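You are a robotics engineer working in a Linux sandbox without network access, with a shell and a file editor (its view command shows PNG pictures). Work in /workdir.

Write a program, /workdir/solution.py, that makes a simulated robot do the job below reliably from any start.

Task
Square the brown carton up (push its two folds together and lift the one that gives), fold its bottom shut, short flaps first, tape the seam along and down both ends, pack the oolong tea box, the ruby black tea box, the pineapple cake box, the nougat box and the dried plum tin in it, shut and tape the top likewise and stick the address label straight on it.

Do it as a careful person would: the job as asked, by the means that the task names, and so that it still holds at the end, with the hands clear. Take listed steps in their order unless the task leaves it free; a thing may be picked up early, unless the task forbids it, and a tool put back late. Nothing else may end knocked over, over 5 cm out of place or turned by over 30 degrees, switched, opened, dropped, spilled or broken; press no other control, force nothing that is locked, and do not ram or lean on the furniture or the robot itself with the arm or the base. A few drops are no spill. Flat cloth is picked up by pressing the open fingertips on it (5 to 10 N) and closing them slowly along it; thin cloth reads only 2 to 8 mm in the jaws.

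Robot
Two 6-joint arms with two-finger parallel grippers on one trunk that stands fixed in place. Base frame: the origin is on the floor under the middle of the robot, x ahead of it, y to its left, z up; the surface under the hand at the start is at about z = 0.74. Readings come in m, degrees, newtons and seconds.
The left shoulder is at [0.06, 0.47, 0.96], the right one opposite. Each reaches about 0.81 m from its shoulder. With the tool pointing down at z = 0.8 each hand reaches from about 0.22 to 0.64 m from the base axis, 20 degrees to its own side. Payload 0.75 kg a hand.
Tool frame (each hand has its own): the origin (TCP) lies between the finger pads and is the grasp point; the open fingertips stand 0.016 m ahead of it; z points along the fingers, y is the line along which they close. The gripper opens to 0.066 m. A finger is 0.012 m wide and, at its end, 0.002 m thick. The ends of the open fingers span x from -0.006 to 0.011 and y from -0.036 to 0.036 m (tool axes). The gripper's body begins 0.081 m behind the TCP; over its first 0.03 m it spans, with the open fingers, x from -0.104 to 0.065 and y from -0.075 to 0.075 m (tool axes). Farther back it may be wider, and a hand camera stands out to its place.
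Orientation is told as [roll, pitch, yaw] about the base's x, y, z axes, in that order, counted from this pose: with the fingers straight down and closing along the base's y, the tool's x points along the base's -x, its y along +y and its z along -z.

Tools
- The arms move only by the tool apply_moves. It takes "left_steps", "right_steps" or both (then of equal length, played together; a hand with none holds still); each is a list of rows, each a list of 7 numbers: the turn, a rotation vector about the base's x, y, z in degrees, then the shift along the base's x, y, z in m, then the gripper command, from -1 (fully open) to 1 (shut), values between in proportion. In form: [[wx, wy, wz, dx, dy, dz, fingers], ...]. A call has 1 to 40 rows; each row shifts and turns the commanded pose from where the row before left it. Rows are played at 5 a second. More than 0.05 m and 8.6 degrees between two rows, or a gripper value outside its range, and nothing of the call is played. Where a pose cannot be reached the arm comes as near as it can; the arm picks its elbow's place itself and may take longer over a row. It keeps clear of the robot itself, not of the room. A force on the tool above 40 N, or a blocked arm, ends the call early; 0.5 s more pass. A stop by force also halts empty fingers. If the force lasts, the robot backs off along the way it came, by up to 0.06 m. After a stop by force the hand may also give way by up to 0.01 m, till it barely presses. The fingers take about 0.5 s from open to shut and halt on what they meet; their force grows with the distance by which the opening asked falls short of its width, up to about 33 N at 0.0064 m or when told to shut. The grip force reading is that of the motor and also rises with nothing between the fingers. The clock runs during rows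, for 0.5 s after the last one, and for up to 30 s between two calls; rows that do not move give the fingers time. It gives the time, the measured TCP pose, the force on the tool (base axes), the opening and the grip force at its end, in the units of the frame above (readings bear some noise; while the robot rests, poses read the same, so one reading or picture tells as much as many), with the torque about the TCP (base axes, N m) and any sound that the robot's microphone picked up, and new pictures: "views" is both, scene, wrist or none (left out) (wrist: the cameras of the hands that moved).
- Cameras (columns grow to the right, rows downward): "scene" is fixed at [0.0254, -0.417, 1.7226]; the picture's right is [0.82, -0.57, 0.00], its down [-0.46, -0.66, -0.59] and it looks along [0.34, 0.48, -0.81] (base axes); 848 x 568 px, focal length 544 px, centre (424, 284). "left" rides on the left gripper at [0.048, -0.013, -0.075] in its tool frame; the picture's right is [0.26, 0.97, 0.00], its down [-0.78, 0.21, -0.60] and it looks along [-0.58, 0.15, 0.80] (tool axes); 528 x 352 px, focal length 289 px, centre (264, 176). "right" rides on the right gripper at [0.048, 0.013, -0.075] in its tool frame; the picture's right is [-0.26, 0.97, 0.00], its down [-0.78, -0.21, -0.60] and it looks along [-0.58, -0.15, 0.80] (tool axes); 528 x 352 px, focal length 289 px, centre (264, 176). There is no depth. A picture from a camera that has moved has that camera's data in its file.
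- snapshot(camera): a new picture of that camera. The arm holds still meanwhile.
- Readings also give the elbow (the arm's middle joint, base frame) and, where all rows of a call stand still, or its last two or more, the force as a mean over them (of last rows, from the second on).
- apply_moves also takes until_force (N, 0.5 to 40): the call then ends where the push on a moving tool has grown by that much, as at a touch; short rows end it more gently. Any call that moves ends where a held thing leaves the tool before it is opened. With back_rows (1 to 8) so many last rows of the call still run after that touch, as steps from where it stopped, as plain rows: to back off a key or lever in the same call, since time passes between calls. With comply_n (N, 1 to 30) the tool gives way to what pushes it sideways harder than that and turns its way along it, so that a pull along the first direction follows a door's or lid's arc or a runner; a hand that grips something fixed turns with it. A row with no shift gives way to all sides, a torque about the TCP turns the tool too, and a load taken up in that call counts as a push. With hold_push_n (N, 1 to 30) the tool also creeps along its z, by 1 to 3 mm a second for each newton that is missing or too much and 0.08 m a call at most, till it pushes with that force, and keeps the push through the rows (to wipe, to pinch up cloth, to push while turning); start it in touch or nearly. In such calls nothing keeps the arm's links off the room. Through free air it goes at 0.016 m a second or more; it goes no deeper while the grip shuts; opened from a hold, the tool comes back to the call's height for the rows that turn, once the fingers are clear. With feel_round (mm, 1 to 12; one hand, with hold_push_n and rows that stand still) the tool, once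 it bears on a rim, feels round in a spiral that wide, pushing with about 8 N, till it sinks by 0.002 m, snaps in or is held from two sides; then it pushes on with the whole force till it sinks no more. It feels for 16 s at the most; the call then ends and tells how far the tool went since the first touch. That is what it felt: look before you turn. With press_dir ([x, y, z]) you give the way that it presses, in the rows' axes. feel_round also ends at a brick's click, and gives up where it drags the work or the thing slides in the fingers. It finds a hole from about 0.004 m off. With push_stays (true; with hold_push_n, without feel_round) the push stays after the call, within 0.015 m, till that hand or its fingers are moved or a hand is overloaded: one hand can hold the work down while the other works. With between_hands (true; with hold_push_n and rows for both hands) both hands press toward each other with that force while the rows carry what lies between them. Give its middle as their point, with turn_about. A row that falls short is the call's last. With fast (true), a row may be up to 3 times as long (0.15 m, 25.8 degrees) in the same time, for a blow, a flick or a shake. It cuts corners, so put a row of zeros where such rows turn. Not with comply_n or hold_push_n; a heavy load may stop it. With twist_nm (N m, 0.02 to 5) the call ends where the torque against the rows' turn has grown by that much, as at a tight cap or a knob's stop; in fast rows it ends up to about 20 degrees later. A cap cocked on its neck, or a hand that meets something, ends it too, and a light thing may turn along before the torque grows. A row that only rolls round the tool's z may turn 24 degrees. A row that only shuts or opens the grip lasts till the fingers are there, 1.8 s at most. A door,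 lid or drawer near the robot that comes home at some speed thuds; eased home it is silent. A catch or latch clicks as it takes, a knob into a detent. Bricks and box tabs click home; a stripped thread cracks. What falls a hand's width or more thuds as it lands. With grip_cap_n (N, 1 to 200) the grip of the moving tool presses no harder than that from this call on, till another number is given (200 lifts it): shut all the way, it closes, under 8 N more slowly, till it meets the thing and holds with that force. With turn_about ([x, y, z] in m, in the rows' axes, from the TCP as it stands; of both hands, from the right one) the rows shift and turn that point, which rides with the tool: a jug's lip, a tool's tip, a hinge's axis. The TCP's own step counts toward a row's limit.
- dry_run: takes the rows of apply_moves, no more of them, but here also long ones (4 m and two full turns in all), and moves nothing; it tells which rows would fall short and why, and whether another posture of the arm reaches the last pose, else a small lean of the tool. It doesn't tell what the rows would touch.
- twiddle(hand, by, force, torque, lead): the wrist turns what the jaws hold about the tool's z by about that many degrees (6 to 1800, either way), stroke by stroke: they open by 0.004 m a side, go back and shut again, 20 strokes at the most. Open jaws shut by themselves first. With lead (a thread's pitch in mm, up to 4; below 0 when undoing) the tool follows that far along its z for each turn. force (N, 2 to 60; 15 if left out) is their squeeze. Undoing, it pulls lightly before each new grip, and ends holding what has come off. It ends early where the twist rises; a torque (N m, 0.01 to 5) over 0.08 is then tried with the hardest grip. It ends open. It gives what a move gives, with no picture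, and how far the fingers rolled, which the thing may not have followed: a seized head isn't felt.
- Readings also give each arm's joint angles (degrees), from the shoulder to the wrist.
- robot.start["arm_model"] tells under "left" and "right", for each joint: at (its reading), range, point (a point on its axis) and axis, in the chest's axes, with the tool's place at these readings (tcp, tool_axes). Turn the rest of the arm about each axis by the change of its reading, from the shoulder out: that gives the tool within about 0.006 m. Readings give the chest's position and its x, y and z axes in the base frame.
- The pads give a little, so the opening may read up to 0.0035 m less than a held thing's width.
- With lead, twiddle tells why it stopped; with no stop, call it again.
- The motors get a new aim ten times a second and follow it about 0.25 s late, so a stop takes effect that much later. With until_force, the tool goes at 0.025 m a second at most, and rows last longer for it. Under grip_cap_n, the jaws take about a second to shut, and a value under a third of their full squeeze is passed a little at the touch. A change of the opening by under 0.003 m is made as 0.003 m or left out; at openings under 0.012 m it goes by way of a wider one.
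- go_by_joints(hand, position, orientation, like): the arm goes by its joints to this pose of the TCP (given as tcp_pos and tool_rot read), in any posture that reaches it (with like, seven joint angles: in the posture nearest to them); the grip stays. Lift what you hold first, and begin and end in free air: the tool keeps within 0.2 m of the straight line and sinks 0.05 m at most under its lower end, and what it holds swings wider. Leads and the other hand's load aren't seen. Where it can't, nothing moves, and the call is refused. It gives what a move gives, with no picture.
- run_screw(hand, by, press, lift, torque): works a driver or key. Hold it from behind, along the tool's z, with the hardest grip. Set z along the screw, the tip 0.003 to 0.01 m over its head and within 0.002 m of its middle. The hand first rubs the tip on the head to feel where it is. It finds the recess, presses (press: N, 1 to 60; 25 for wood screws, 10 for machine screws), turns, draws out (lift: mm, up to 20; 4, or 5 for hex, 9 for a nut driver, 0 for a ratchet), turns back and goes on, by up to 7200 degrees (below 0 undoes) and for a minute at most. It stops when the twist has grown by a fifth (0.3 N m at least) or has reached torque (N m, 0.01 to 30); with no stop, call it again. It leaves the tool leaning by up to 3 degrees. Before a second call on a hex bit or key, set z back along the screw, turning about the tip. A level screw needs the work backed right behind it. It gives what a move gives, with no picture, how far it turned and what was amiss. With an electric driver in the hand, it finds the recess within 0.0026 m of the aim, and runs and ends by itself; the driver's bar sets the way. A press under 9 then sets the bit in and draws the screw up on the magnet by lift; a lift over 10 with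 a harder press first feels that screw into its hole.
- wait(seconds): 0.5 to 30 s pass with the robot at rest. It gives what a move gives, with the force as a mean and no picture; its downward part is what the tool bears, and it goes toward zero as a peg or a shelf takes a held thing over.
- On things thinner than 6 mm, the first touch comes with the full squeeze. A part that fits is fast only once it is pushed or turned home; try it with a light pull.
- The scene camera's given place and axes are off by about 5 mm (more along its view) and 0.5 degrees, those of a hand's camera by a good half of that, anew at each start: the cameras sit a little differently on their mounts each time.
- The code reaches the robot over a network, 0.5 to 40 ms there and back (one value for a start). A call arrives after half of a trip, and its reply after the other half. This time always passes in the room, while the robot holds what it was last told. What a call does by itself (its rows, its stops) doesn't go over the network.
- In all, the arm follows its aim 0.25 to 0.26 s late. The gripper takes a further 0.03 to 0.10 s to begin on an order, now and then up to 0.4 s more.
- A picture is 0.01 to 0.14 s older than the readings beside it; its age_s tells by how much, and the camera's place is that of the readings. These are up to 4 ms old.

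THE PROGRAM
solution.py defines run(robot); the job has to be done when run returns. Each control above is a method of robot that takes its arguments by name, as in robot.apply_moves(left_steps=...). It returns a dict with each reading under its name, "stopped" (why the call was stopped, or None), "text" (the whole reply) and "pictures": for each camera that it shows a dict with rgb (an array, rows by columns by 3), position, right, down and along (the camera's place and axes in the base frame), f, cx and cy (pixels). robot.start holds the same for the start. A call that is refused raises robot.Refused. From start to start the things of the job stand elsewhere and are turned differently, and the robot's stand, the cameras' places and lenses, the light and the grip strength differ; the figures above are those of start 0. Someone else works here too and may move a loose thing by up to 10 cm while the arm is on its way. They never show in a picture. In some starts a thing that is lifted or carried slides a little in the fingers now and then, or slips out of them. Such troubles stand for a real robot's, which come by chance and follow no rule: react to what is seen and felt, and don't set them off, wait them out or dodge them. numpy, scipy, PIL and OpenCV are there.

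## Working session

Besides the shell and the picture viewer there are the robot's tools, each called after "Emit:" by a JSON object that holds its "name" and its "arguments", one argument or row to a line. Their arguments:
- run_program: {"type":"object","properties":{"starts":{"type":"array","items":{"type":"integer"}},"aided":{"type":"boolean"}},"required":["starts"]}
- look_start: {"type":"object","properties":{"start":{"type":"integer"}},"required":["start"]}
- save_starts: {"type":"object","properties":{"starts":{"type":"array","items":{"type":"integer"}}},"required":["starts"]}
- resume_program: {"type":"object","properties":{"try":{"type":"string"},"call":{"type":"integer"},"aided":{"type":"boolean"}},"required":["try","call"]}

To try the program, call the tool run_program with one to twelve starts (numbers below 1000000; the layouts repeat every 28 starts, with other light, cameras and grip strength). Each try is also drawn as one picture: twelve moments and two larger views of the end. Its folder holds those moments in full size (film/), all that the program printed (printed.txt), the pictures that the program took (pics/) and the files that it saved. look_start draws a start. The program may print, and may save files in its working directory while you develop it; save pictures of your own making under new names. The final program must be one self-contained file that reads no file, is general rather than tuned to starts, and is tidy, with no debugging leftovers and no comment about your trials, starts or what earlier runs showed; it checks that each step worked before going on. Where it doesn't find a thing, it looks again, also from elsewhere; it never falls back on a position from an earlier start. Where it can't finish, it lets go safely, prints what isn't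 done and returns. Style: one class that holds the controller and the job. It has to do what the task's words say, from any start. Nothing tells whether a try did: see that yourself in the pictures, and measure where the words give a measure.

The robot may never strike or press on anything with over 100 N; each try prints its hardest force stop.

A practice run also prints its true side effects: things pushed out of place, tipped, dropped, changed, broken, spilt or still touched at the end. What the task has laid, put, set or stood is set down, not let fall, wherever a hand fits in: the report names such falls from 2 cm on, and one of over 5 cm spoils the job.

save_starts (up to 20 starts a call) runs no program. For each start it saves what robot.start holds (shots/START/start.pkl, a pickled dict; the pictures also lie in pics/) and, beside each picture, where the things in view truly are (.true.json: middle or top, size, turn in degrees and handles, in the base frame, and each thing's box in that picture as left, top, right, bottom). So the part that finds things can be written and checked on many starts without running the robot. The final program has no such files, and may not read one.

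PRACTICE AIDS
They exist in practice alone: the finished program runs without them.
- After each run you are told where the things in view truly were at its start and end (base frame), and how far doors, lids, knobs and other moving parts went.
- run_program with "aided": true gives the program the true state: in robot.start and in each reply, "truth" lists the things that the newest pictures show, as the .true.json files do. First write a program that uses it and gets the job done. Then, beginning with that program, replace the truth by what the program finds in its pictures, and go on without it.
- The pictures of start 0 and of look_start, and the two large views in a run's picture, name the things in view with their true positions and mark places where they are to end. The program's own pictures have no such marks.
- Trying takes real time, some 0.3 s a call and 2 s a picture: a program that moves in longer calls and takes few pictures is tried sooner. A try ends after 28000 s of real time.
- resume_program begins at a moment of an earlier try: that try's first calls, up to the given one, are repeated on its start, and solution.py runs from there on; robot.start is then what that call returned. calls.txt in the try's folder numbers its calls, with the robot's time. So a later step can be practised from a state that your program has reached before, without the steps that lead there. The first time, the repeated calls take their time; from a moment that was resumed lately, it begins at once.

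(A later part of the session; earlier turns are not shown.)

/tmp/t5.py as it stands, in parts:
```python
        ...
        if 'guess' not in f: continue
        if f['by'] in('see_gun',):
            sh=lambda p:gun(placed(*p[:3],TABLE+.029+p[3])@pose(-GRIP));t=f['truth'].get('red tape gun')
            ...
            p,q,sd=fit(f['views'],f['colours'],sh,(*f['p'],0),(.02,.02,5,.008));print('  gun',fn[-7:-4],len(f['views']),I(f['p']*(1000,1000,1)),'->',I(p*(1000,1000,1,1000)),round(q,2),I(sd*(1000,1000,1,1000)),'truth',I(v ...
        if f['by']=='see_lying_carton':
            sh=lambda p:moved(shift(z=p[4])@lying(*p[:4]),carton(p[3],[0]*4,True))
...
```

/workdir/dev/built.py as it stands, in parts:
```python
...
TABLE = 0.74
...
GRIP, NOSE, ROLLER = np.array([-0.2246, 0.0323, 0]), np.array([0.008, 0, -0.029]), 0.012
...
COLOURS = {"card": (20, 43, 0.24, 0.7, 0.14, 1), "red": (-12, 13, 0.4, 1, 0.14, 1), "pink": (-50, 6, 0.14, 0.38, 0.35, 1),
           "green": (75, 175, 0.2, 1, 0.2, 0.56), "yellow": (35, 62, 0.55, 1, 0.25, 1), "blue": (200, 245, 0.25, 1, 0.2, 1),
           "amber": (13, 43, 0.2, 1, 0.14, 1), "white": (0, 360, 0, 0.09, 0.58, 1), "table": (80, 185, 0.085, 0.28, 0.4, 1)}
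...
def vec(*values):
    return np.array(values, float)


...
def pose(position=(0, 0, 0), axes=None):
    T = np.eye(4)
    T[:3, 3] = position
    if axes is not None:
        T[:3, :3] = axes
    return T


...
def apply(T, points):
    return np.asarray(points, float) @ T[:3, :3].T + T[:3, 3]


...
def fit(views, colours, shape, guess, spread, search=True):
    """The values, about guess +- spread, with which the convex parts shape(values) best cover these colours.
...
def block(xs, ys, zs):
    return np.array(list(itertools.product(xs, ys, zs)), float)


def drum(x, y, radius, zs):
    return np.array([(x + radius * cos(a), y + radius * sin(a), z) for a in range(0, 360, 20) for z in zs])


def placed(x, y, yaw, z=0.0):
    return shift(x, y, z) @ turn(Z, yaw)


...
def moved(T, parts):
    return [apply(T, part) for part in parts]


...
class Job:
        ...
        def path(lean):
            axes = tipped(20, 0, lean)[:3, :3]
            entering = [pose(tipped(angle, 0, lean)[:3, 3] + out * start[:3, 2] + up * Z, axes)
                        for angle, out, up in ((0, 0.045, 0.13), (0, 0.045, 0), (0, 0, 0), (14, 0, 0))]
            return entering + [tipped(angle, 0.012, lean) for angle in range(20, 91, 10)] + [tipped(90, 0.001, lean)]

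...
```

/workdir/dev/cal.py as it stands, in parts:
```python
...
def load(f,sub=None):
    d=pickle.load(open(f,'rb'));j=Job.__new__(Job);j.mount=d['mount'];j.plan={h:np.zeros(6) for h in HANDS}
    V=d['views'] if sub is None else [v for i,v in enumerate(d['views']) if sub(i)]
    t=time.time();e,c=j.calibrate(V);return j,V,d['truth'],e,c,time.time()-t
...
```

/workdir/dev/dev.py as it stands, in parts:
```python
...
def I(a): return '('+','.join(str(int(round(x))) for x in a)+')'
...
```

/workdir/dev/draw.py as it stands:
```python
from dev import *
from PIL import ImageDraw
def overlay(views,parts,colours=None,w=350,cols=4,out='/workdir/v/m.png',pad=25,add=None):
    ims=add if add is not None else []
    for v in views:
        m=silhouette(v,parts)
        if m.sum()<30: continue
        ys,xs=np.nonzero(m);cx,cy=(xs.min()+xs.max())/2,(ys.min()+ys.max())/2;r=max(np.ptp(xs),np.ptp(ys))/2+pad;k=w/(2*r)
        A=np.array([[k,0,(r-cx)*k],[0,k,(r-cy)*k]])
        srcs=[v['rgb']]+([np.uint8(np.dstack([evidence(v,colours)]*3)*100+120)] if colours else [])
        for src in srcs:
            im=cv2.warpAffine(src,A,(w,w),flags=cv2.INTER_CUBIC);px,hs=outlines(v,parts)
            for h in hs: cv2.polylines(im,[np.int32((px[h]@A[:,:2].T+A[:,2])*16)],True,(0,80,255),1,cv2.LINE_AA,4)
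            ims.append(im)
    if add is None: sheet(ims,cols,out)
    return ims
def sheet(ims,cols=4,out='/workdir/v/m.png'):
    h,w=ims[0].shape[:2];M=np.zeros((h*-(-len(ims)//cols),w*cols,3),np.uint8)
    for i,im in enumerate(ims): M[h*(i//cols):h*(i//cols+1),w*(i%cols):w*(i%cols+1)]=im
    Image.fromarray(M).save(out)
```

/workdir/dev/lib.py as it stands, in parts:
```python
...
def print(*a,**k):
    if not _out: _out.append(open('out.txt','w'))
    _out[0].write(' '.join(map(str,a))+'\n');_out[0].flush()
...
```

```bash
cd /workdir && sed -i "s/if f\['by'\] in('see_gun',):/if f['colours'][0]=='red' and len(f['p'])==3 and len(f['views'])<9:/; s/if f\['by'\]=='see_lying_carton':/if f['colours'][0]=='card' and len(f['p'])==4:/; s/print(d\[-8:\],{.*/print(d[-8:])/" /tmp/t5.py && python3 /tmp/t5.py
```

```text
1_start1
  carton 004 (425,104,0,2) -> (426,104,0,3,-2) 0.82 (0,0,0,0,1) truth (423,102,742)
  carton 005 (444,93,-3,38) -> (445,93,-3,39,-2) 0.81 (0,0,0,0,1) truth (441,93,742)
_start16
  carton 004 (421,206,0,3) -> (422,206,0,3,-2) 0.83 (0,0,0,0,1) truth (420,205,742)
  carton 005 (428,193,1,29) -> (429,193,1,30,-1) 0.75 (0,0,0,0,1) truth (427,193,742)
1_start2
  carton 004 (473,157,1,1) -> (473,157,0,2,-3) 0.83 (0,0,0,0,1) truth (470,155,742)
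  carton 005 (478,150,0,29) -> (479,149,0,30,-4) 0.74 (1,0,0,0,1) truth (475,147,742)
1_start3
  carton 004 (468,107,2,1) -> (468,106,2,1,-2) 0.79 (0,1,0,0,1) truth (473,102,742)
  carton 005 (474,101,2,28) -> (474,99,2,30,-3) 0.6 (0,0,0,0,1) truth (478,94,742)
1_start4
  gun 005 3 (388,-379,3) -> (388,-380,6,7) 0.7 (1,0,0,1) truth (392,-382)
  gun 006 3 (403,-212,14) -> (406,-226,10,-10) 0.13 (2,1,1,2) truth (392,-382)
  gun 007 5 (389,-378,5) -> (388,-379,6,7) 0.72 (1,0,0,1) truth (392,-382)
  carton 008 (467,6,0,3) -> (467,6,0,2,2) 0.79 (0,0,0,0,1) truth (470,5,742)
  carton 009 (470,1,1,29) -> (469,1,1,29,0) 0.6 (0,0,0,0,1) truth (473,0,742)
1_start9
  carton 004 (516,158,0,2) -> (516,158,0,3,-2) 0.84 (0,0,0,0,1) truth (520,155,742)
  carton 005 (526,146,0,31) -> (526,146,0,31,-2) 0.75 (0,0,0,0,1) truth (530,144,742)
  gun 008 2 (455,-235,5) -> (451,-238,5,4) 0.56 (1,1,0,1) truth (458,-239)
  gun 009 2 (464,-234,5) -> (466,-235,5,-3) 0.43 (1,0,0,1) truth (458,-239)
  gun 010 2 (464,-234,5) -> (466,-235,5,-3) 0.43 (1,0,0,1) truth (458,-239)
9_start0
  gun 022 2 (392,-252,4) -> (391,-253,3,2) 0.73 (1,1,0,1) truth (394,-250)
  gun 023 2 (394,-251,4) -> (390,-251,3,2) 0.45 (1,0,0,1) truth (394,-250)
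```

```bash
cd /workdir && python3 - <<'E'
import sys;sys.path.insert(0,'dev')
from draw import *
ims=[]
for d,n in(('091_start9',9),('091_start4',5),('089_start0',23),('089_start0',24)):
    f=pickle.load(open(f'runs/{d}/fit{n:03d}.pkl','rb'));overlay(f['views'],f['parts'],f['colours'],add=ims,w=260,pad=25)
sheet(ims,6)
E
```

```text
(no output)
```

View /workdir/v/m.png

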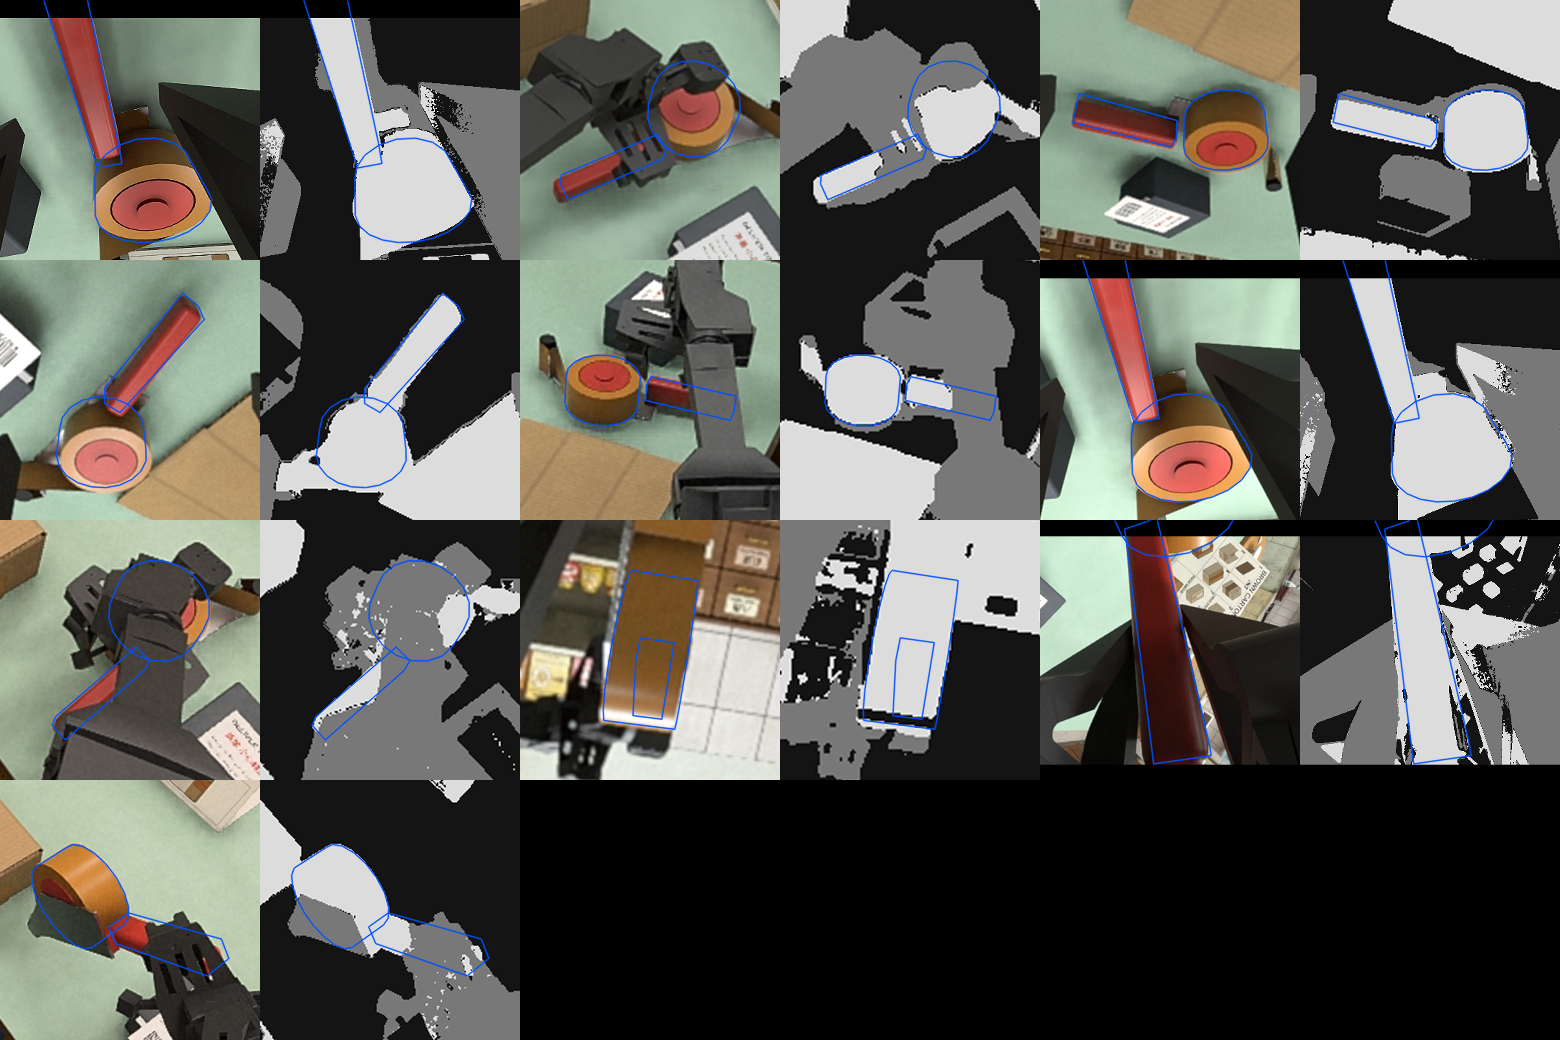

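```bash
cd /workdir && cat > /tmp/t6.py <<'E'
import sys,pickle,glob;sys.path.insert(0,'/workdir/dev')
from draw import *
import built
built.COLOURS['scarlet']=(-12,13,.28,1,.14,1);ims=[]
for d in sorted(glob.glob('/workdir/runs/091*'))+['/workdir/runs/089_start0']:
    for fn in sorted(glob.glob(d+'/fit*.pkl')):
        f=pickle.load(open(fn,'rb'))
        if 'guess' in f and f['colours'][0]=='red' and len(f['p'])==3 and f['spread'][0]<.11:
            sh=lambda p:moved(placed(*p[:3],TABLE+.029+p[3])@pose(-GRIP),[block((-0.29, -0.1633), (0.022, 0.0426), (-0.0143, 0.0143)),drum(-0.1025,0.0602,p[4],(.024,))]);t=f['truth'].get('red tape gun')
            tr=apply(placed(*t['centre'][:2],t['yaw']),GRIP-GC)[:2] if t else (0,0)
            p,q,sd=fit(f['views'],['scarlet'],sh,(*f['guess'],0,.036),(*f['spread'],.004,.002));print(d[-8:],fn[-7:-4],len(f['views']),I(f['p']*(1000,1000,1)),'->',I(p*(1000,1000,1,1000,1000)),round(q,2),I(sd*(1000,1000,1,1000,1000)),'truth',I(vec(*tr)*1000),t and t['yaw'])
            if len(f['views'])<4: overlay(f['views'],sh(p),add=ims,w=260)
sheet(ims,6)
E
python3 /tmp/t6.py
```

```text
1_start1 003 9 (344,-291,10) -> (342,-291,10,0,37) 0.87 (1,1,0,1,0) truth (341,-292) 10.0
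_start16 003 9 (341,-178,2) -> (341,-177,2,3,36) 0.88 (1,0,0,1,0) truth (341,-180) 2.0
1_start2 003 9 (388,-242,4) -> (388,-241,4,0,36) 0.87 (1,1,0,1,1) truth (384,-243) 4.0
1_start3 003 9 (371,-280,4) -> (370,-280,3,2,37) 0.85 (1,1,1,1,1) truth (371,-286) 3.0
1_start4 003 9 (413,-226,17) -> (388,-377,6,5,37) 0.85 (1,2,1,1,1) truth (392,-382) 6.0
1_start4 005 3 (388,-379,3) -> (389,-380,6,5,37) 0.8 (1,1,0,1,1) truth (392,-382) 6.0
1_start4 007 5 (389,-378,5) -> (387,-378,6,6,36) 0.83 (1,0,0,1,0) truth (392,-382) 6.0
1_start9 003 9 (454,-237,5) -> (453,-236,5,0,37) 0.86 (1,1,0,1,0) truth (458,-239) 5.0
1_start9 008 2 (455,-235,5) -> (453,-235,5,0,38) 0.79 (1,1,0,2,0) truth (458,-239) 5.0
1_start9 009 2 (464,-234,5) -> (455,-235,5,0,38) 0.9 (1,0,0,1,0) truth (458,-239) 5.0
9_start0 022 2 (392,-252,4) -> (393,-251,3,-1,37) 0.75 (1,1,0,1,0) truth (394,-250) 4.0
9_start0 023 2 (394,-251,4) -> (393,-251,3,-1,37) 0.87 (1,0,0,1,0) truth (394,-250) 4.0
```

View /workdir/v/m.png

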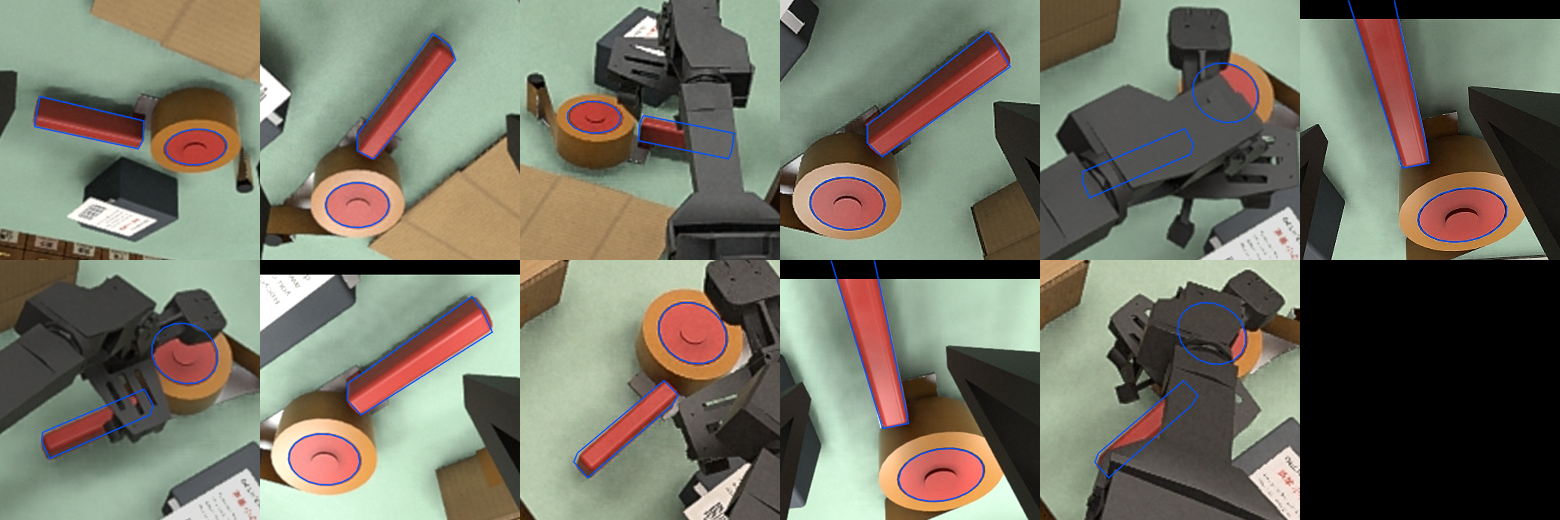

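```bash
cd /workdir && wc -l src/*.py dev/*.py && cat src/a_head.py src/b_vision.py
```

```text
   230 src/a_head.py
    97 src/b_vision.py
   212 src/b_wfit.py
   240 src/c_ctl.py
   175 src/d_square.py
   253 src/e_fold.py
   178 src/f_pack.py
  1385 dev/built.py
    11 dev/cal.py
    28 dev/colors.py
   108 dev/dev.py
    20 dev/draw.py
     9 dev/drv_main.py
    50 dev/errfit.py
    41 dev/fake.py
    14 dev/grip_view.py
    20 dev/gtest.py
   223 dev/lib.py
    18 dev/rect.py
    77 dev/run.py
    79 dev/sfm.py
    62 dev/sim.py
   166 dev/steps.py
     4 dev/sub.py
    21 dev/t_turn.py
    39 dev/tour.py
     7 dev/truth.py
     7 dev/vf.py
  3774 total
"""Erects a flat carton, tapes its bottom, packs it, tapes its top and labels it."""
import contextlib
import itertools
import re

import cv2
import numpy as np
from scipy import sparse
from scipy.optimize import least_squares
from scipy.spatial.transform import Rotation

HANDS = ("left", "right")
SIDE = {"left": 1, "right": -1}
X, Y, Z = np.eye(3)
TABLE = 0.74

# Arm: link lengths, joint ranges, and the lag of its soft joints (degrees).
UPPER_ARM = np.array([0.06, 0.0, 0.3])
FOREARM = 0.3
HAND = 0.1998
STRETCH = 0.597
LOW = np.array([-175.0, -104, 2, -175, -105, -175])
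HIGH = np.array([175.0, 70, 178, 175, 126, 175])
FRICTION = np.array([0.22, 0.43, 0.50, 0.32, 0.25, 0.27])
FRICTION_PER_NM = np.array([0, 0.085, 0, 0, 0, 0])
SAG_PER_NM = np.array([0, 0.17, 0.09, 0.53, 0.47, 0])
YIELD_PER_NM = np.array([0.36, 0.36, 0.36, 0.8, 0.8, 0.8])
OPEN = 0.066

# Postures of the left arm (mirrored for the right one) that show each joint's error to its camera.
SURVEY = np.array([(15, -30, 145, -105, 45, -95), (-50, 5, 60, -20, 85, -70), (25, 15, 115, -75, 110, -5),
                   (-55, -35, 145, 35, 25, -30), (20, 5, 140, -90, 105, 40), (-55, 5, 65, 30, 105, 55),
                   (25, 10, 110, -60, 90, 85), (-55, 0, 50, 30, 85, 145), (-50, -40, 140, 95, 45, 40),
                   (-45, 15, 55, -10, 80, -80)], float)
# How far the cameras' mounts (left, right, scene: degrees, m) and the joints' zeros (degrees) may be off.
SPREAD = np.r_[np.repeat([0.25, 0.003, 0.25, 0.003, 0.5, 0.006], 3), [1.2, 0.4, 0.5, 2.5, 1.5, 1.8] * 2]
REST = np.array([-5, -25, 115, 0, 90, -5], float)

# Carton: half its inner length and width, its card, and the heights of its walls and flaps.
HALF_LENGTH, HALF_WIDTH, CARD, WALL, FLAP, LEG = 0.11, 0.075, 0.0035, 0.101, 0.075, 0.0755
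FLAT = 2.0
END = HALF_LENGTH + CARD

# Tape gun, in its own frame: where its handle is held, and its nose on the table. Its roller's radius.
GRIP, NOSE, ROLLER = np.array([-0.2246, 0.0323, 0]), np.array([0.008, 0, -0.029]), 0.012
# How far it can tilt between the jaws (degrees), and how deep the roller is aimed into the card beyond that.
PLAY, PRESS = 6.5, 0.016
# How far the laden wrist lets the roller stray sideways, per degree of the gun's slope.
FLEX = 0.0003

# The colour of the table, by which each camera is balanced.
TABLE_COLOUR = np.array([163, 190, 167])
# Ranges of hue, saturation and brightness.
COLOURS = {"card": (20, 43, 0.24, 0.7, 0.14, 1), "red": (-12, 13, 0.4, 1, 0.14, 1), "pink": (-50, 6, 0.14, 0.38, 0.35, 1),
           "green": (75, 175, 0.2, 1, 0.2, 0.56), "yellow": (35, 62, 0.55, 1, 0.25, 1), "blue": (200, 245, 0.25, 1, 0.2, 1),
           "amber": (13, 43, 0.2, 1, 0.14, 1), "white": (0, 360, 0, 0.09, 0.58, 1), "table": (80, 185, 0.085, 0.28, 0.4, 1)}
# The goods: colour, length, width, height, and place in the carton.
GOODS = {"oolong tea box": ("green", (0.09, 0.052, 0.038), (0.043, -0.056)),
         "ruby black tea box": ("red", (0.09, 0.052, 0.038), (0.043, 0.054)),
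         "pineapple cake box": ("yellow", (0.068, 0.052, 0.034), (-0.042, -0.07)),
         "nougat box": ("pink", (0.068, 0.052, 0.034), (-0.042, 0.006)),
         "dried plum tin": ("blue", (0.055, 0.055, 0.038), (-0.04, 0.075))}
BOARD = TABLE + 0.007


class Trouble(Exception):
    """A step did not work out."""


def vec(*values):
    return np.array(values, float)


def unit(v):
    v = np.asarray(v, float)
    return v / np.linalg.norm(v, axis=-1, keepdims=True)


def sin(degrees):
    return np.sin(np.radians(degrees))


def cos(degrees):
    return np.cos(np.radians(degrees))


def wrap(degrees, period=360):
    return (degrees + period / 2) % period - period / 2


def pose(position=(0, 0, 0), axes=None):
    T = np.eye(4)
    T[:3, 3] = position
    if axes is not None:
        T[:3, :3] = axes
    return T


def shift(x=0.0, y=0.0, z=0.0):
    return pose((x, y, z))


def turn(axis, degrees):
    x, y, z = axis
    K = np.array([[0, -z, y], [z, 0, -x], [-y, x, 0]])
    return pose(axes=np.eye(3) + sin(degrees) * K + (1 - cos(degrees)) * K @ K)


def turn_about(point, axis, degrees):
    return pose(point) @ turn(axis, degrees) @ pose(-np.asarray(point))


def inverse(T):
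    return pose(-T[:3, :3].T @ T[:3, 3], T[:3, :3].T)


def apply(T, points):
    return np.asarray(points, float) @ T[:3, :3].T + T[:3, 3]


def yaw_of(T):
    return np.degrees(np.arctan2(T[1, 0], T[0, 0]))


def difference(A, B):
    """Turn (rotation vector, degrees) and shift that lead from pose A to pose B."""
    rotation = Rotation.from_matrix(B[:3, :3] @ A[:3, :3].T).as_rotvec(degrees=True)
    return np.r_[rotation, B[:3, 3] - A[:3, 3]]


def advanced(A, step):
    return pose(A[:3, 3] + step[3:], Rotation.from_rotvec(step[:3], degrees=True).as_matrix() @ A[:3, :3])


def tool(point, along, camera, depth=0.0):
    """Hand pose with the fingers pointing `along`, the camera's side toward `camera`,
    and the point `depth` ahead of the TCP at `point`."""
    z = unit(along)
    y = unit(np.cross(z, camera))
    return pose(np.asarray(point) - depth * z, np.column_stack([np.cross(y, z), y, z]))


def tip(point, along, camera, press=None):
    """Hand pose with the fingers' end at `point`, or with its leading edge there when moving along `press`."""
    T = tool(point, along, camera, 0.016) @ shift(x=-0.0025)
    return T if press is None else pose(-0.0085 * abs(T[:3, 0] @ press) * press) @ T


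def bearing(azimuth, pitch):
    """The direction at this azimuth, pitched down."""
    return vec(cos(azimuth) * cos(pitch), sin(azimuth) * cos(pitch), -sin(pitch))


DOWN = tool((0, 0, 0), -Z, -X)


def links(hand, q):
    """TCP pose, and each joint's axis and a point on it."""
    shoulder = shift(0.06, 0.47 * SIDE[hand], 0.96) @ turn(Z, q[0])
    elbow = shoulder @ turn(Y, q[1]) @ pose(UPPER_ARM) @ turn(Y, q[2])
    wrist = elbow @ shift(z=FOREARM) @ turn(Z, q[3])
    tcp = wrist @ turn(Y, q[4]) @ turn(Z, q[5]) @ shift(z=HAND)
    axes = np.array([Z, shoulder[:3, 1], shoulder[:3, 1], elbow[:3, 2], wrist[:3, 1], tcp[:3, 2]])
    return tcp, axes, np.array([T[:3, 3] for T in (shoulder, shoulder, elbow, wrist, wrist, wrist)])


def forward(hand, q):
    return links(hand, q)[0]


def postures(hand, T):
    """The two wrist postures for a TCP pose, and how much nearer it is than full stretch."""
    w = T[:3, 3] - HAND * T[:3, 2] - (0.06, 0.47 * SIDE[hand], 0.96)
    upper = np.linalg.norm(UPPER_ARM)
    crank = np.degrees(np.arctan2(UPPER_ARM[0], UPPER_ARM[2]))
    bend = np.degrees(np.arccos(np.clip((w @ w - upper ** 2 - FOREARM ** 2) / (2 * upper * FOREARM), -1, 1)))
    lift = np.degrees(np.arctan2(np.hypot(w[0], w[1]), w[2])
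                      - np.arctan2(FOREARM * sin(bend), upper + FOREARM * cos(bend)))
    arm = [np.degrees(np.arctan2(w[1], w[0])), lift - crank, bend + crank]
    M = inverse(turn(Z, arm[0]) @ turn(Y, lift + bend)) @ T
    a, b, c = np.degrees([np.arctan2(M[1, 2], M[0, 2]), np.arccos(np.clip(M[2, 2], -1, 1)),
                          np.arctan2(M[2, 1], -M[2, 0])])
    return [vec(*arm, a, b, c), vec(*arm, wrap(a + 180), -b, wrap(c + 180))], STRETCH - np.linalg.norm(w)


def follow(hand, q, path):
    """Joint angles along closely spaced poses, and the least room that the joints keep (degrees)."""
    angles, room = [], 90.0
    for T in path:
        options, slack = postures(hand, T)
        q = min((q + wrap(o - q) for o in options), key=lambda o: np.abs(o - q).sum())
        room = min(room, (q - LOW).min(), (HIGH - q).min(), slack * 1000)
        angles.append(q)
    return angles, room


def subdivide(start, goals, step=0.02, angle=5.0):
    path = []
    for goal in goals:
        d = difference(start, goal)
        n = int(max(np.linalg.norm(d[:3]) / angle, np.linalg.norm(d[3:]) / step)) + 1
        path += [advanced(start, d * k / n) for k in range(1, n + 1)]
        start = goal
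    return path


def room_along(hand, q, path):
    """The least room along a path from the angles q. A straight wrist counts as a limit, too."""
    angles, room = follow(hand, q, subdivide(forward(hand, q), path))
    return min(room, np.abs(np.array(angles)[:, 4]).min() - 6)


def best_posture(hand, path):
    """The posture at the path's first pose that keeps the most room along the path, and that room."""
    return max(((q, room_along(hand, q, path)) for q in postures(hand, path[0])[0]), key=lambda pair: pair[1])


def easiest(hand, options, path_for):
    """The first of the options whose path leaves the arm ample room, or else the one that leaves the most."""
    return max(options, key=lambda option: min(best_posture(hand, path_for(option))[1], 12))


def gravity_torques(hand, q):
    tcp, axes, points = links(hand, q)
    masses = [(1, (points[1] + points[2]) / 2, 0.8), (2, (points[2] + points[3]) / 2, 0.8),
              (4, apply(tcp, (0, 0, -0.16)), 0.4), (5, apply(tcp, (-0.012, 0, -0.105)), 0.6)]
    return sum((np.cross(at - points, -9.8 * kg * Z) * axes).sum(1) * (np.arange(6) <= last)
               for last, at, kg in masses)


# ---------------------------------------------------------------------- cameras
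# A view is a dict: rgb, pose (camera to base), f and centre (pixels).


def camera_pose(picture):
    axes = np.column_stack([picture["right"], picture["down"], picture["along"]])
    return pose(picture["position"], Rotation.from_matrix(axes).as_matrix())


def project(view, points):
    """Pixels of points, and their depth."""
    local = apply(inverse(view["pose"]), points)
    return view["centre"] + view["f"] * local[..., :2] / np.maximum(local[..., 2:], 0.01), local[..., 2]


def sight(view, pixels):
    """Directions in which pixels look."""
    flat = (np.asarray(pixels, float) - view["centre"]) / view["f"]
    return unit(np.concatenate([flat, np.ones_like(flat[..., :1])], -1) @ view["pose"][:3, :3].T)


def feature_tracks(views):
    """Features seen in three or more views: each sighting's view, feature and pixel."""
    sift, pixels, marks = cv2.SIFT_create(1500, contrastThreshold=0.02), [], []
    for view in views:
        lit = cv2.dilate(view["rgb"].max(2), np.ones((9, 9))) > 90
        keys, found = sift.detectAndCompute(cv2.cvtColor(view["rgb"], cv2.COLOR_RGB2GRAY), np.uint8(lit))
        pixels.append(np.array([key.pt for key in keys]) - 0.25)
        marks.append(np.sqrt(found / found.sum(1, keepdims=True)))
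    first, pairs = np.cumsum([0] + [len(p) for p in pixels]), []
    for i, j in itertools.combinations(range(len(views)), 2):
        likeness = marks[i] @ marks[j].T
        a, b = np.arange(len(likeness)), likeness.argmax(1)
        second, best = np.partition(likeness, -2, 1)[:, -2:].T
        across = unit(np.cross(sight(views[i], pixels[i]), views[j]["pose"][:3, 3] - views[i]["pose"][:3, 3]))
        keep = ((likeness.argmax(0)[b] == a) & (1 - best < 0.6 * (1 - second))
                & (np.abs((across * sight(views[j], pixels[j][b])).sum(1)) < 0.2)
                & (np.linalg.norm(pixels[i] - pixels[j][b], axis=1) > 6))
        a, b = a[keep], b[keep]
        if len(a) >= 12:
            flat = [(pixels[k][n] - views[k]["centre"]) / views[k]["f"] for k, n in ((i, a), (j, b))]
            agree = cv2.findEssentialMat(*flat, np.eye(3), cv2.RANSAC, 0.999, 0.0035)[1]
            if agree is not None and agree.sum() >= 12:
                pairs.append(np.c_[first[i] + a, first[j] + b][agree.ravel() > 0])
    if not pairs:
        raise Trouble("the cameras find nothing to calibrate on")
    pairs = np.concatenate(pairs)
    graph = sparse.coo_matrix((np.ones(len(pairs)), tuple(pairs.T)), shape=(first[-1], first[-1]))
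    feature = sparse.csgraph.connected_components(graph, directed=False)[1]
    keep = np.bincount(feature)[feature] >= 3
    seen_in = np.repeat(np.arange(len(views)), np.diff(first))
    return seen_in[keep], np.unique(feature[keep], return_inverse=True)[1], np.concatenate(pixels)[keep]


def bundle(views, cameras, spread):
    """Bundle adjustment of the errors (zero, give or take `spread`) that `cameras` turns into the views' poses.
    Returns them with their covariance."""
    seen_in, feature, pixels = feature_tracks(views)
    f = np.array([view["f"] for view in views])[seen_in, None]
    flat = (pixels - np.array([view["centre"] for view in views])[seen_in]) / f
    n, errors = len(views), np.zeros(len(spread))
    per_feature = sparse.csr_matrix((np.ones(len(feature)), (feature, np.arange(len(feature)))))
    play = np.tile([0.08, 0.08, 0.08, 0.0006, 0.0006, 0.0006], n)
    wobble, poses = np.zeros(6 * n), cameras(errors)
    basis = np.array([np.concatenate([difference(a, b) for a, b in zip(poses, cameras(0.1 * step))])
                      for step in np.diag(spread)]).T / 0.1
    basis = np.c_[basis, np.diag(play)]
    for scale in (30, 30, 20, 15, 10, 7, 5, 3, 2, 1.5, 1, 1, 0.8, 0.8, 0.8, 0.8):
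        poses = np.array([advanced(T, w) for T, w in zip(cameras(errors), wobble.reshape(n, 6))])[seen_in]
        axes, eyes = poses[:, :3, :3], poses[:, :3, 3]
        if scale == 30:
            rays = unit(np.einsum("nij,nj->ni", axes, np.c_[flat, np.ones(len(flat))]))
            off = np.eye(3) - rays[:, :, None] * rays[:, None, :]
            points = np.linalg.solve((per_feature @ off.reshape(-1, 9)).reshape(-1, 3, 3) + 1e-6 * np.eye(3),
                                     (per_feature @ np.einsum("nij,nj->ni", off, eyes))[..., None])[..., 0]
        offset = points[feature] - eyes
        local = np.einsum("nji,nj->ni", axes, offset)
        depth = np.maximum(local[:, 2:], 0.05)
        miss = (local[:, :2] / depth - flat) * f
        weight = (local[:, 2:] > 0.15) / scale / (1 + (miss ** 2).sum(1, keepdims=True) / scale ** 2)
        by_point = axes.transpose(0, 2, 1)[:, :2] - (local[:, :2] / depth)[:, :, None] * axes[:, None, :, 2]
        by_point *= (weight * f / depth)[:, :, None]
        by_view = np.zeros((len(feature), 2, n, 6))
        by_view[np.arange(len(feature)), :, seen_in] = np.dstack(
            [np.radians(np.cross(by_point, offset[:, None])), -by_point])
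        rows = np.dstack([by_view.reshape(-1, 2, 6 * n), (weight * miss)[:, :, None]])
        mixed = (per_feature @ (by_point.transpose(0, 2, 1) @ rows).reshape(len(rows), -1)).reshape(len(points), 3, -1)
        own = (per_feature @ (by_point.transpose(0, 2, 1) @ by_point).reshape(-1, 9)).reshape(-1, 3, 3)
        solved = np.linalg.solve(own + np.eye(3) * (10 + 1e-5 * np.einsum("nii->n", own))[:, None, None], mixed)
        normal = np.tensordot(rows, rows, ((0, 1), (0, 1))) - np.tensordot(mixed, solved, ((0, 1), (0, 1)))
        covariance = np.linalg.inv(basis.T @ normal[:-1, :-1] @ basis + np.eye(basis.shape[1]))
        step = -covariance @ (basis.T @ normal[:-1, -1] + np.r_[errors / spread, wobble / play])
        points -= solved @ np.r_[basis @ step, 1]
        errors, wobble = errors + spread * step[:len(spread)], wobble + play * step[len(spread):]
    return errors, covariance[:len(spread), :len(spread)] * np.outer(spread, spread)
```

```bash
cd /workdir && cat src/b_wfit.py
```

```text
def hsv_of(view):
    smooth = cv2.GaussianBlur(np.float32(view["rgb"]) / 255, (0, 0), 0.6)
    return cv2.split(cv2.cvtColor(smooth, cv2.COLOR_RGB2HSV))


def evidence(view, colours):
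    """Per pixel: 1 for one of these colours, -1 for another, 0 where the dark robot may be in the way."""
    h, s, v = hsv_of(view)
    result = np.float32((v < 0.12) | (v < 0.42) & (s < 0.25)) - 1
    for name in colours:
        h0, h1, s0, s1, v0, v1 = COLOURS[name]
        result[((h - h0) % 360 <= h1 - h0) & (s >= s0) & (s <= s1) & (v >= v0) & (v <= v1)] = 1
    if colours[0] in ("white", "table"):
        result[result == 0] = -0.6
    return result


def balance(views):
    """The gains that take the cast and the exposure out of a camera's pictures."""
    table = np.concatenate([view["rgb"][evidence(view, ["table"]) > 0] for view in views])
    return TABLE_COLOUR / np.median(table, 0) if len(table) > 5000 else np.ones(3)


def balanced(rgb, gains):
    return np.uint8(np.clip(rgb * gains, 0, 255 * min(gains.min(), 1)))


def outlines(view, parts):
    """Pixels of the convex parts' corners, and for each part the corners that make its outline."""
    pixels = np.float32(project(view, np.concatenate(parts))[0].clip(-3000, 3000))
    ends = np.cumsum([len(part) for part in parts])
    return pixels, [end - len(part) + cv2.convexHull(pixels[end - len(part):end], returnPoints=False)[:, 0]
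                    for part, end in zip(parts, ends)]


def silhouette(view, parts, shrink=1):
    pixels, hulls = outlines(view, parts)
    mask = np.zeros(np.array(view["rgb"].shape[:2]) // shrink, np.uint8)
    for hull in hulls:
        cv2.fillConvexPoly(mask, np.int32(((pixels[hull] + 0.5) / shrink - 0.5) * 16), 1, cv2.LINE_8, 4)
    return mask


def sample(image, pixels):
    return cv2.remap(image, np.float32(pixels), None, cv2.INTER_LINEAR, borderValue=0)


def edge_misses(view, image, shapes, reach):
    """How far out the seen edge lies along the outline of shapes[0] (nan: none there), and how far out
    each further shape moves that outline. Hidden stretches are left out."""
    pixels, hulls = outlines(view, shapes[0])
    a, b = np.concatenate(hulls), np.concatenate([np.roll(hull, -1) for hull in hulls])
    counts = np.int32(np.linalg.norm(pixels[b] - pixels[a], axis=1).clip(0, 600) / 4 + 0.5)
    t = np.concatenate([(np.arange(n) + 0.5) / max(n, 1) for n in counts])[:, None]
    a, b = np.repeat(a, counts), np.repeat(b, counts)
    if not len(a):
        return np.zeros(0), np.zeros((0, len(shapes) - 1))
    at, out = pixels[a] * (1 - t) + pixels[b] * t, unit(pixels[b] - pixels[a])[:, ::-1] * (1, -1)
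    steps = np.arange(-reach - 2.5, reach + 2.6, 0.5)
    lines = at[:, None] + steps[:, None] * out[:, None]
    profile, model = sample(image, lines), sample(np.float32(silhouette(view, shapes[0])), lines)
    free = np.where(steps > 0, np.cumsum((model > 0.5) & (steps > 1.7), 1) == 0, True)
    rise = np.cumsum(profile * free, 1)
    step = 2 * rise[:, 5:-5] - rise[:, :-10] - rise[:, 10:]
    best = (step + 0.1 * rise[:, 5:-5] - 0.02 * np.abs(steps[5:-5])).argmax(1)
    n = np.arange(len(best))
    miss = steps[5 + best] + 0.25 * (rise[n, best + 10] - rise[n, best] + 1)
    miss[step[n, best] < 5.5] = np.nan
    middle = len(steps) // 2
    keep = free[:, middle + 5] & ((np.abs(profile[:, [middle - 5, middle + 5]]).min(1) > 0.5) | np.isfinite(miss))
    moved = np.array([project(view, np.concatenate(shape))[0] - pixels for shape in shapes[1:]])
    return miss[keep], ((moved[:, a] * (1 - t) + moved[:, b] * t) * out).sum(2).T[keep]


def fit(views, colours, shape, guess, spread, search=True):
    """The values, about guess +- spread, with which the convex parts shape(values) best cover these colours.
    Also returns the share of the outline that lies on an edge, and the values' uncertainty."""
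    guess, spread = np.array(guess, float), np.array(spread, float)
    images = [evidence(view, colours) for view in views]
    z = np.zeros(len(guess))
    if search:
        small = [cv2.resize(image, None, fx=0.25, fy=0.25, interpolation=cv2.INTER_AREA) for image in images]
        random, width = np.random.default_rng(0), np.full(len(z), 0.6)

        def cover(candidate):
            parts = shape(guess + spread * candidate)
            return sum((image + 0.5 * (image < 0) * -image)[silhouette(view, parts, 4) > 0].sum()
                       * (np.linalg.norm(parts[0][0] - view["pose"][:3, 3]) / view["f"])
                       for view, image in zip(views, small))

        best = z[None]
        for n in (400, 150, 100, 100):
            best = np.r_[best, best[random.integers(len(best), size=n)] + width * random.normal(size=(n, len(z)))]
            best = best.clip(-1.3, 1.3)
            best = best[np.argsort([-cover(candidate) for candidate in best])[:6]]
            width = width * 0.45
        z = best[0]
    for reach in (14, 14, 10, 10, 7, 5, 4, 3, 3):
        shapes = [shape(guess + spread * (z + 0.01 * step)) for step in np.eye(len(z) + 1, len(z), -1)]
        miss, moves = map(np.concatenate, zip(*(edge_misses(*pair, shapes, reach) for pair in zip(views, images))))
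        found = np.isfinite(miss)
        miss, moves = miss[found], moves[found] * 100
        step = np.zeros(len(z))
        for scale in (reach / 2, reach / 3, reach / 4):
            weight = 0.2 / scale / (1 + ((miss - moves @ step) / scale) ** 2) ** 2
            covariance = np.linalg.inv(moves.T * weight @ moves + np.eye(len(z)))
            step = covariance @ (moves.T * weight @ miss - z)
        z = z + step
    share = (np.abs(miss - moves @ step) < 1.5).sum() / (len(found) + 10)
    return guess + spread * z, share, spread * np.sqrt(np.diag(covariance))


def rim(length, width):
    """Points round a box's or, where length and width are the same, a tin's outline, and the way out at each."""
    if length == width:
        out = np.array([bearing(a, 0) for a in range(0, 360, 9)])
        return out * length / 2, out
    out = np.repeat([X, Y, -X, -Y], 10, 0)
    return (out + np.tile(np.linspace(-0.9, 0.9, 10), 4)[:, None] * np.cross(Z, out)) * (length / 2, width / 2, 0), out


def match(views, colour, size, spread):
    """The x, y, turn and z, within the spread, of the foot of a printed box or tin: where its colour lies and its
    edges fall on the pictures' edges. One view tells no z. Also returns how well colour and edges agree."""
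    outline, out = rim(*size[:2])
    top, random = size[2] * Z, np.random.default_rng(0)
    images = [(np.float32(evidence(view, [colour]) > 0), np.log(np.float32(view["rgb"]) + 40)) for view in views]

    def seen(view, image, places, points):
        flat = places[:, :1] + 1j * places[:, 1:2] + np.exp(1j * np.radians(places[:, 2:3])) * (points[:, 0] + 1j * points[:, 1])
        pixels = project(view, np.dstack([flat.real, flat.imag, places[:, 3:] + points[:, 2]]))[0]
        return cv2.remap(image, np.float32(pixels), None, cv2.INTER_LINEAR, borderMode=cv2.BORDER_REPLICATE)

    def scores(places, step):
        tint, edges = np.zeros((2, len(places)))
        for view, (own, light) in zip(views, images):
            eye = apply(inverse(placed(*places[0])), view["pose"][:3, 3])
            facing, gap = ((eye - outline) * out).sum(1) > 0, max(step, 1.1 * np.linalg.norm(eye) / view["f"])
            inside = np.r_[0.85 * outline + top, 0.5 * outline[::2] + top, outline[facing] + top / 2]
            around = outline + 0.008 * out + ~facing[:, None] * top
            tint += seen(view, own, places, inside).mean(1) - seen(view, own, places, around).mean(1)
            line, way = np.r_[outline + top, outline[facing]], gap * np.r_[out, out[facing]]
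            inner, outer = (seen(view, light, places, line + side * way) for side in (-1, 1))
            lit = np.minimum(inner.max(2), outer.max(2)) > np.log(80)
            edges += np.where(lit, np.tanh(np.linalg.norm(inner - outer, axis=2) / 0.45), 0.3).mean(1)
        return tint / len(views), edges / len(views)

    best = np.zeros((1, 4))
    for count, width, step, weight in ((8000, (*spread, 0), 0.004, 0), (4000, (0.018, 0.018, 20, 0), 0.0025, 1),
                                       (2000, (0.004, 0.004, 5, 0.005), 0.0015, 2), (800, (0.0015, 0.0015, 1.5, 0.002), 0.001, 2)):
        steps = width * random.uniform(-1, 1, (count, 4)) * (1, 1, 1, len(views) > 1)
        places = np.r_[best, best[random.integers(len(best), size=count)] + steps]
        tint, edges = scores(places, step)
        order = np.argsort(-tint - weight * edges)
        best = places[order[:8]]
    return best[0], tint[order[0]], edges[order[0]]


# ---------------------------------------------------------------------- the things' shapes


def block(xs, ys, zs):
    return np.array(list(itertools.product(xs, ys, zs)), float)


def drum(x, y, radius, zs):
    return np.array([(x + radius * cos(a), y + radius * sin(a), z) for a in range(0, 360, 20) for z in zs])


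def placed(x, y, yaw, z=0.0):
    return shift(x, y, z) @ turn(Z, yaw)


def corners(skew):
    """The carton's inner corners about its middle: the ends of the front, left, back and right wall."""
    x, y = HALF_WIDTH * sin(skew), HALF_WIDTH * cos(skew)
    return vec((-x, y - HALF_LENGTH, 0), (-x, y + HALF_LENGTH, 0), (x, HALF_LENGTH - y, 0), (x, -HALF_LENGTH - y, 0))


def carton(skew, upper, legs):
    """The standing carton about its foot. upper: its upper flaps' angles; legs: it stands on its lower flaps."""
    ring, top = corners(skew), (LEG if legs else 0.0) + WALL
    parts = []
    for a, b, angle in zip(ring, np.roll(ring, -1, 0), upper):
        along = unit(b - a)
        out = vec(-along[1], along[0], 0)
        up, face = cos(angle) * Z - sin(angle) * out, cos(angle) * out + sin(angle) * Z
        parts.append(np.array([end + CARD * t * out + z * Z for end in (a, b) for t in (0, 1) for z in (0, top)]))
        parts.append(np.array([end + top * Z + CARD / 2 * out + r * up + CARD * t * face
                               for end in (a + 0.002 * along, b - 0.002 * along) for t in (-0.5, 0.5) for r in (0, FLAP)]))
    return parts


def lying(x, y, yaw, skew):
    """The frame of the carton's foot while it lies on its front wall, whose middle is at x, y."""
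    return placed(x, y, yaw) @ shift(LEG + WALL / 2, -HALF_WIDTH * cos(skew),
                                     TABLE + CARD + HALF_WIDTH * sin(skew)) @ turn(Y, -90)


def moved(T, parts):
    return [apply(T, part) for part in parts]


def gun(T):
    """The tape gun's red handle and amber roll. Its frame: on the roller, x toward the nose, y toward the roll."""
    return moved(T, [block((-0.29, -0.1633), (0.022, 0.0426), (-0.0143, 0.0143)), drum(-0.1025, 0.0602, 0.0535, (-0.024, 0.024))])


def label(T):
    return moved(T, [block((-0.057, 0.057), (-0.038, 0.038), (0,))])
```

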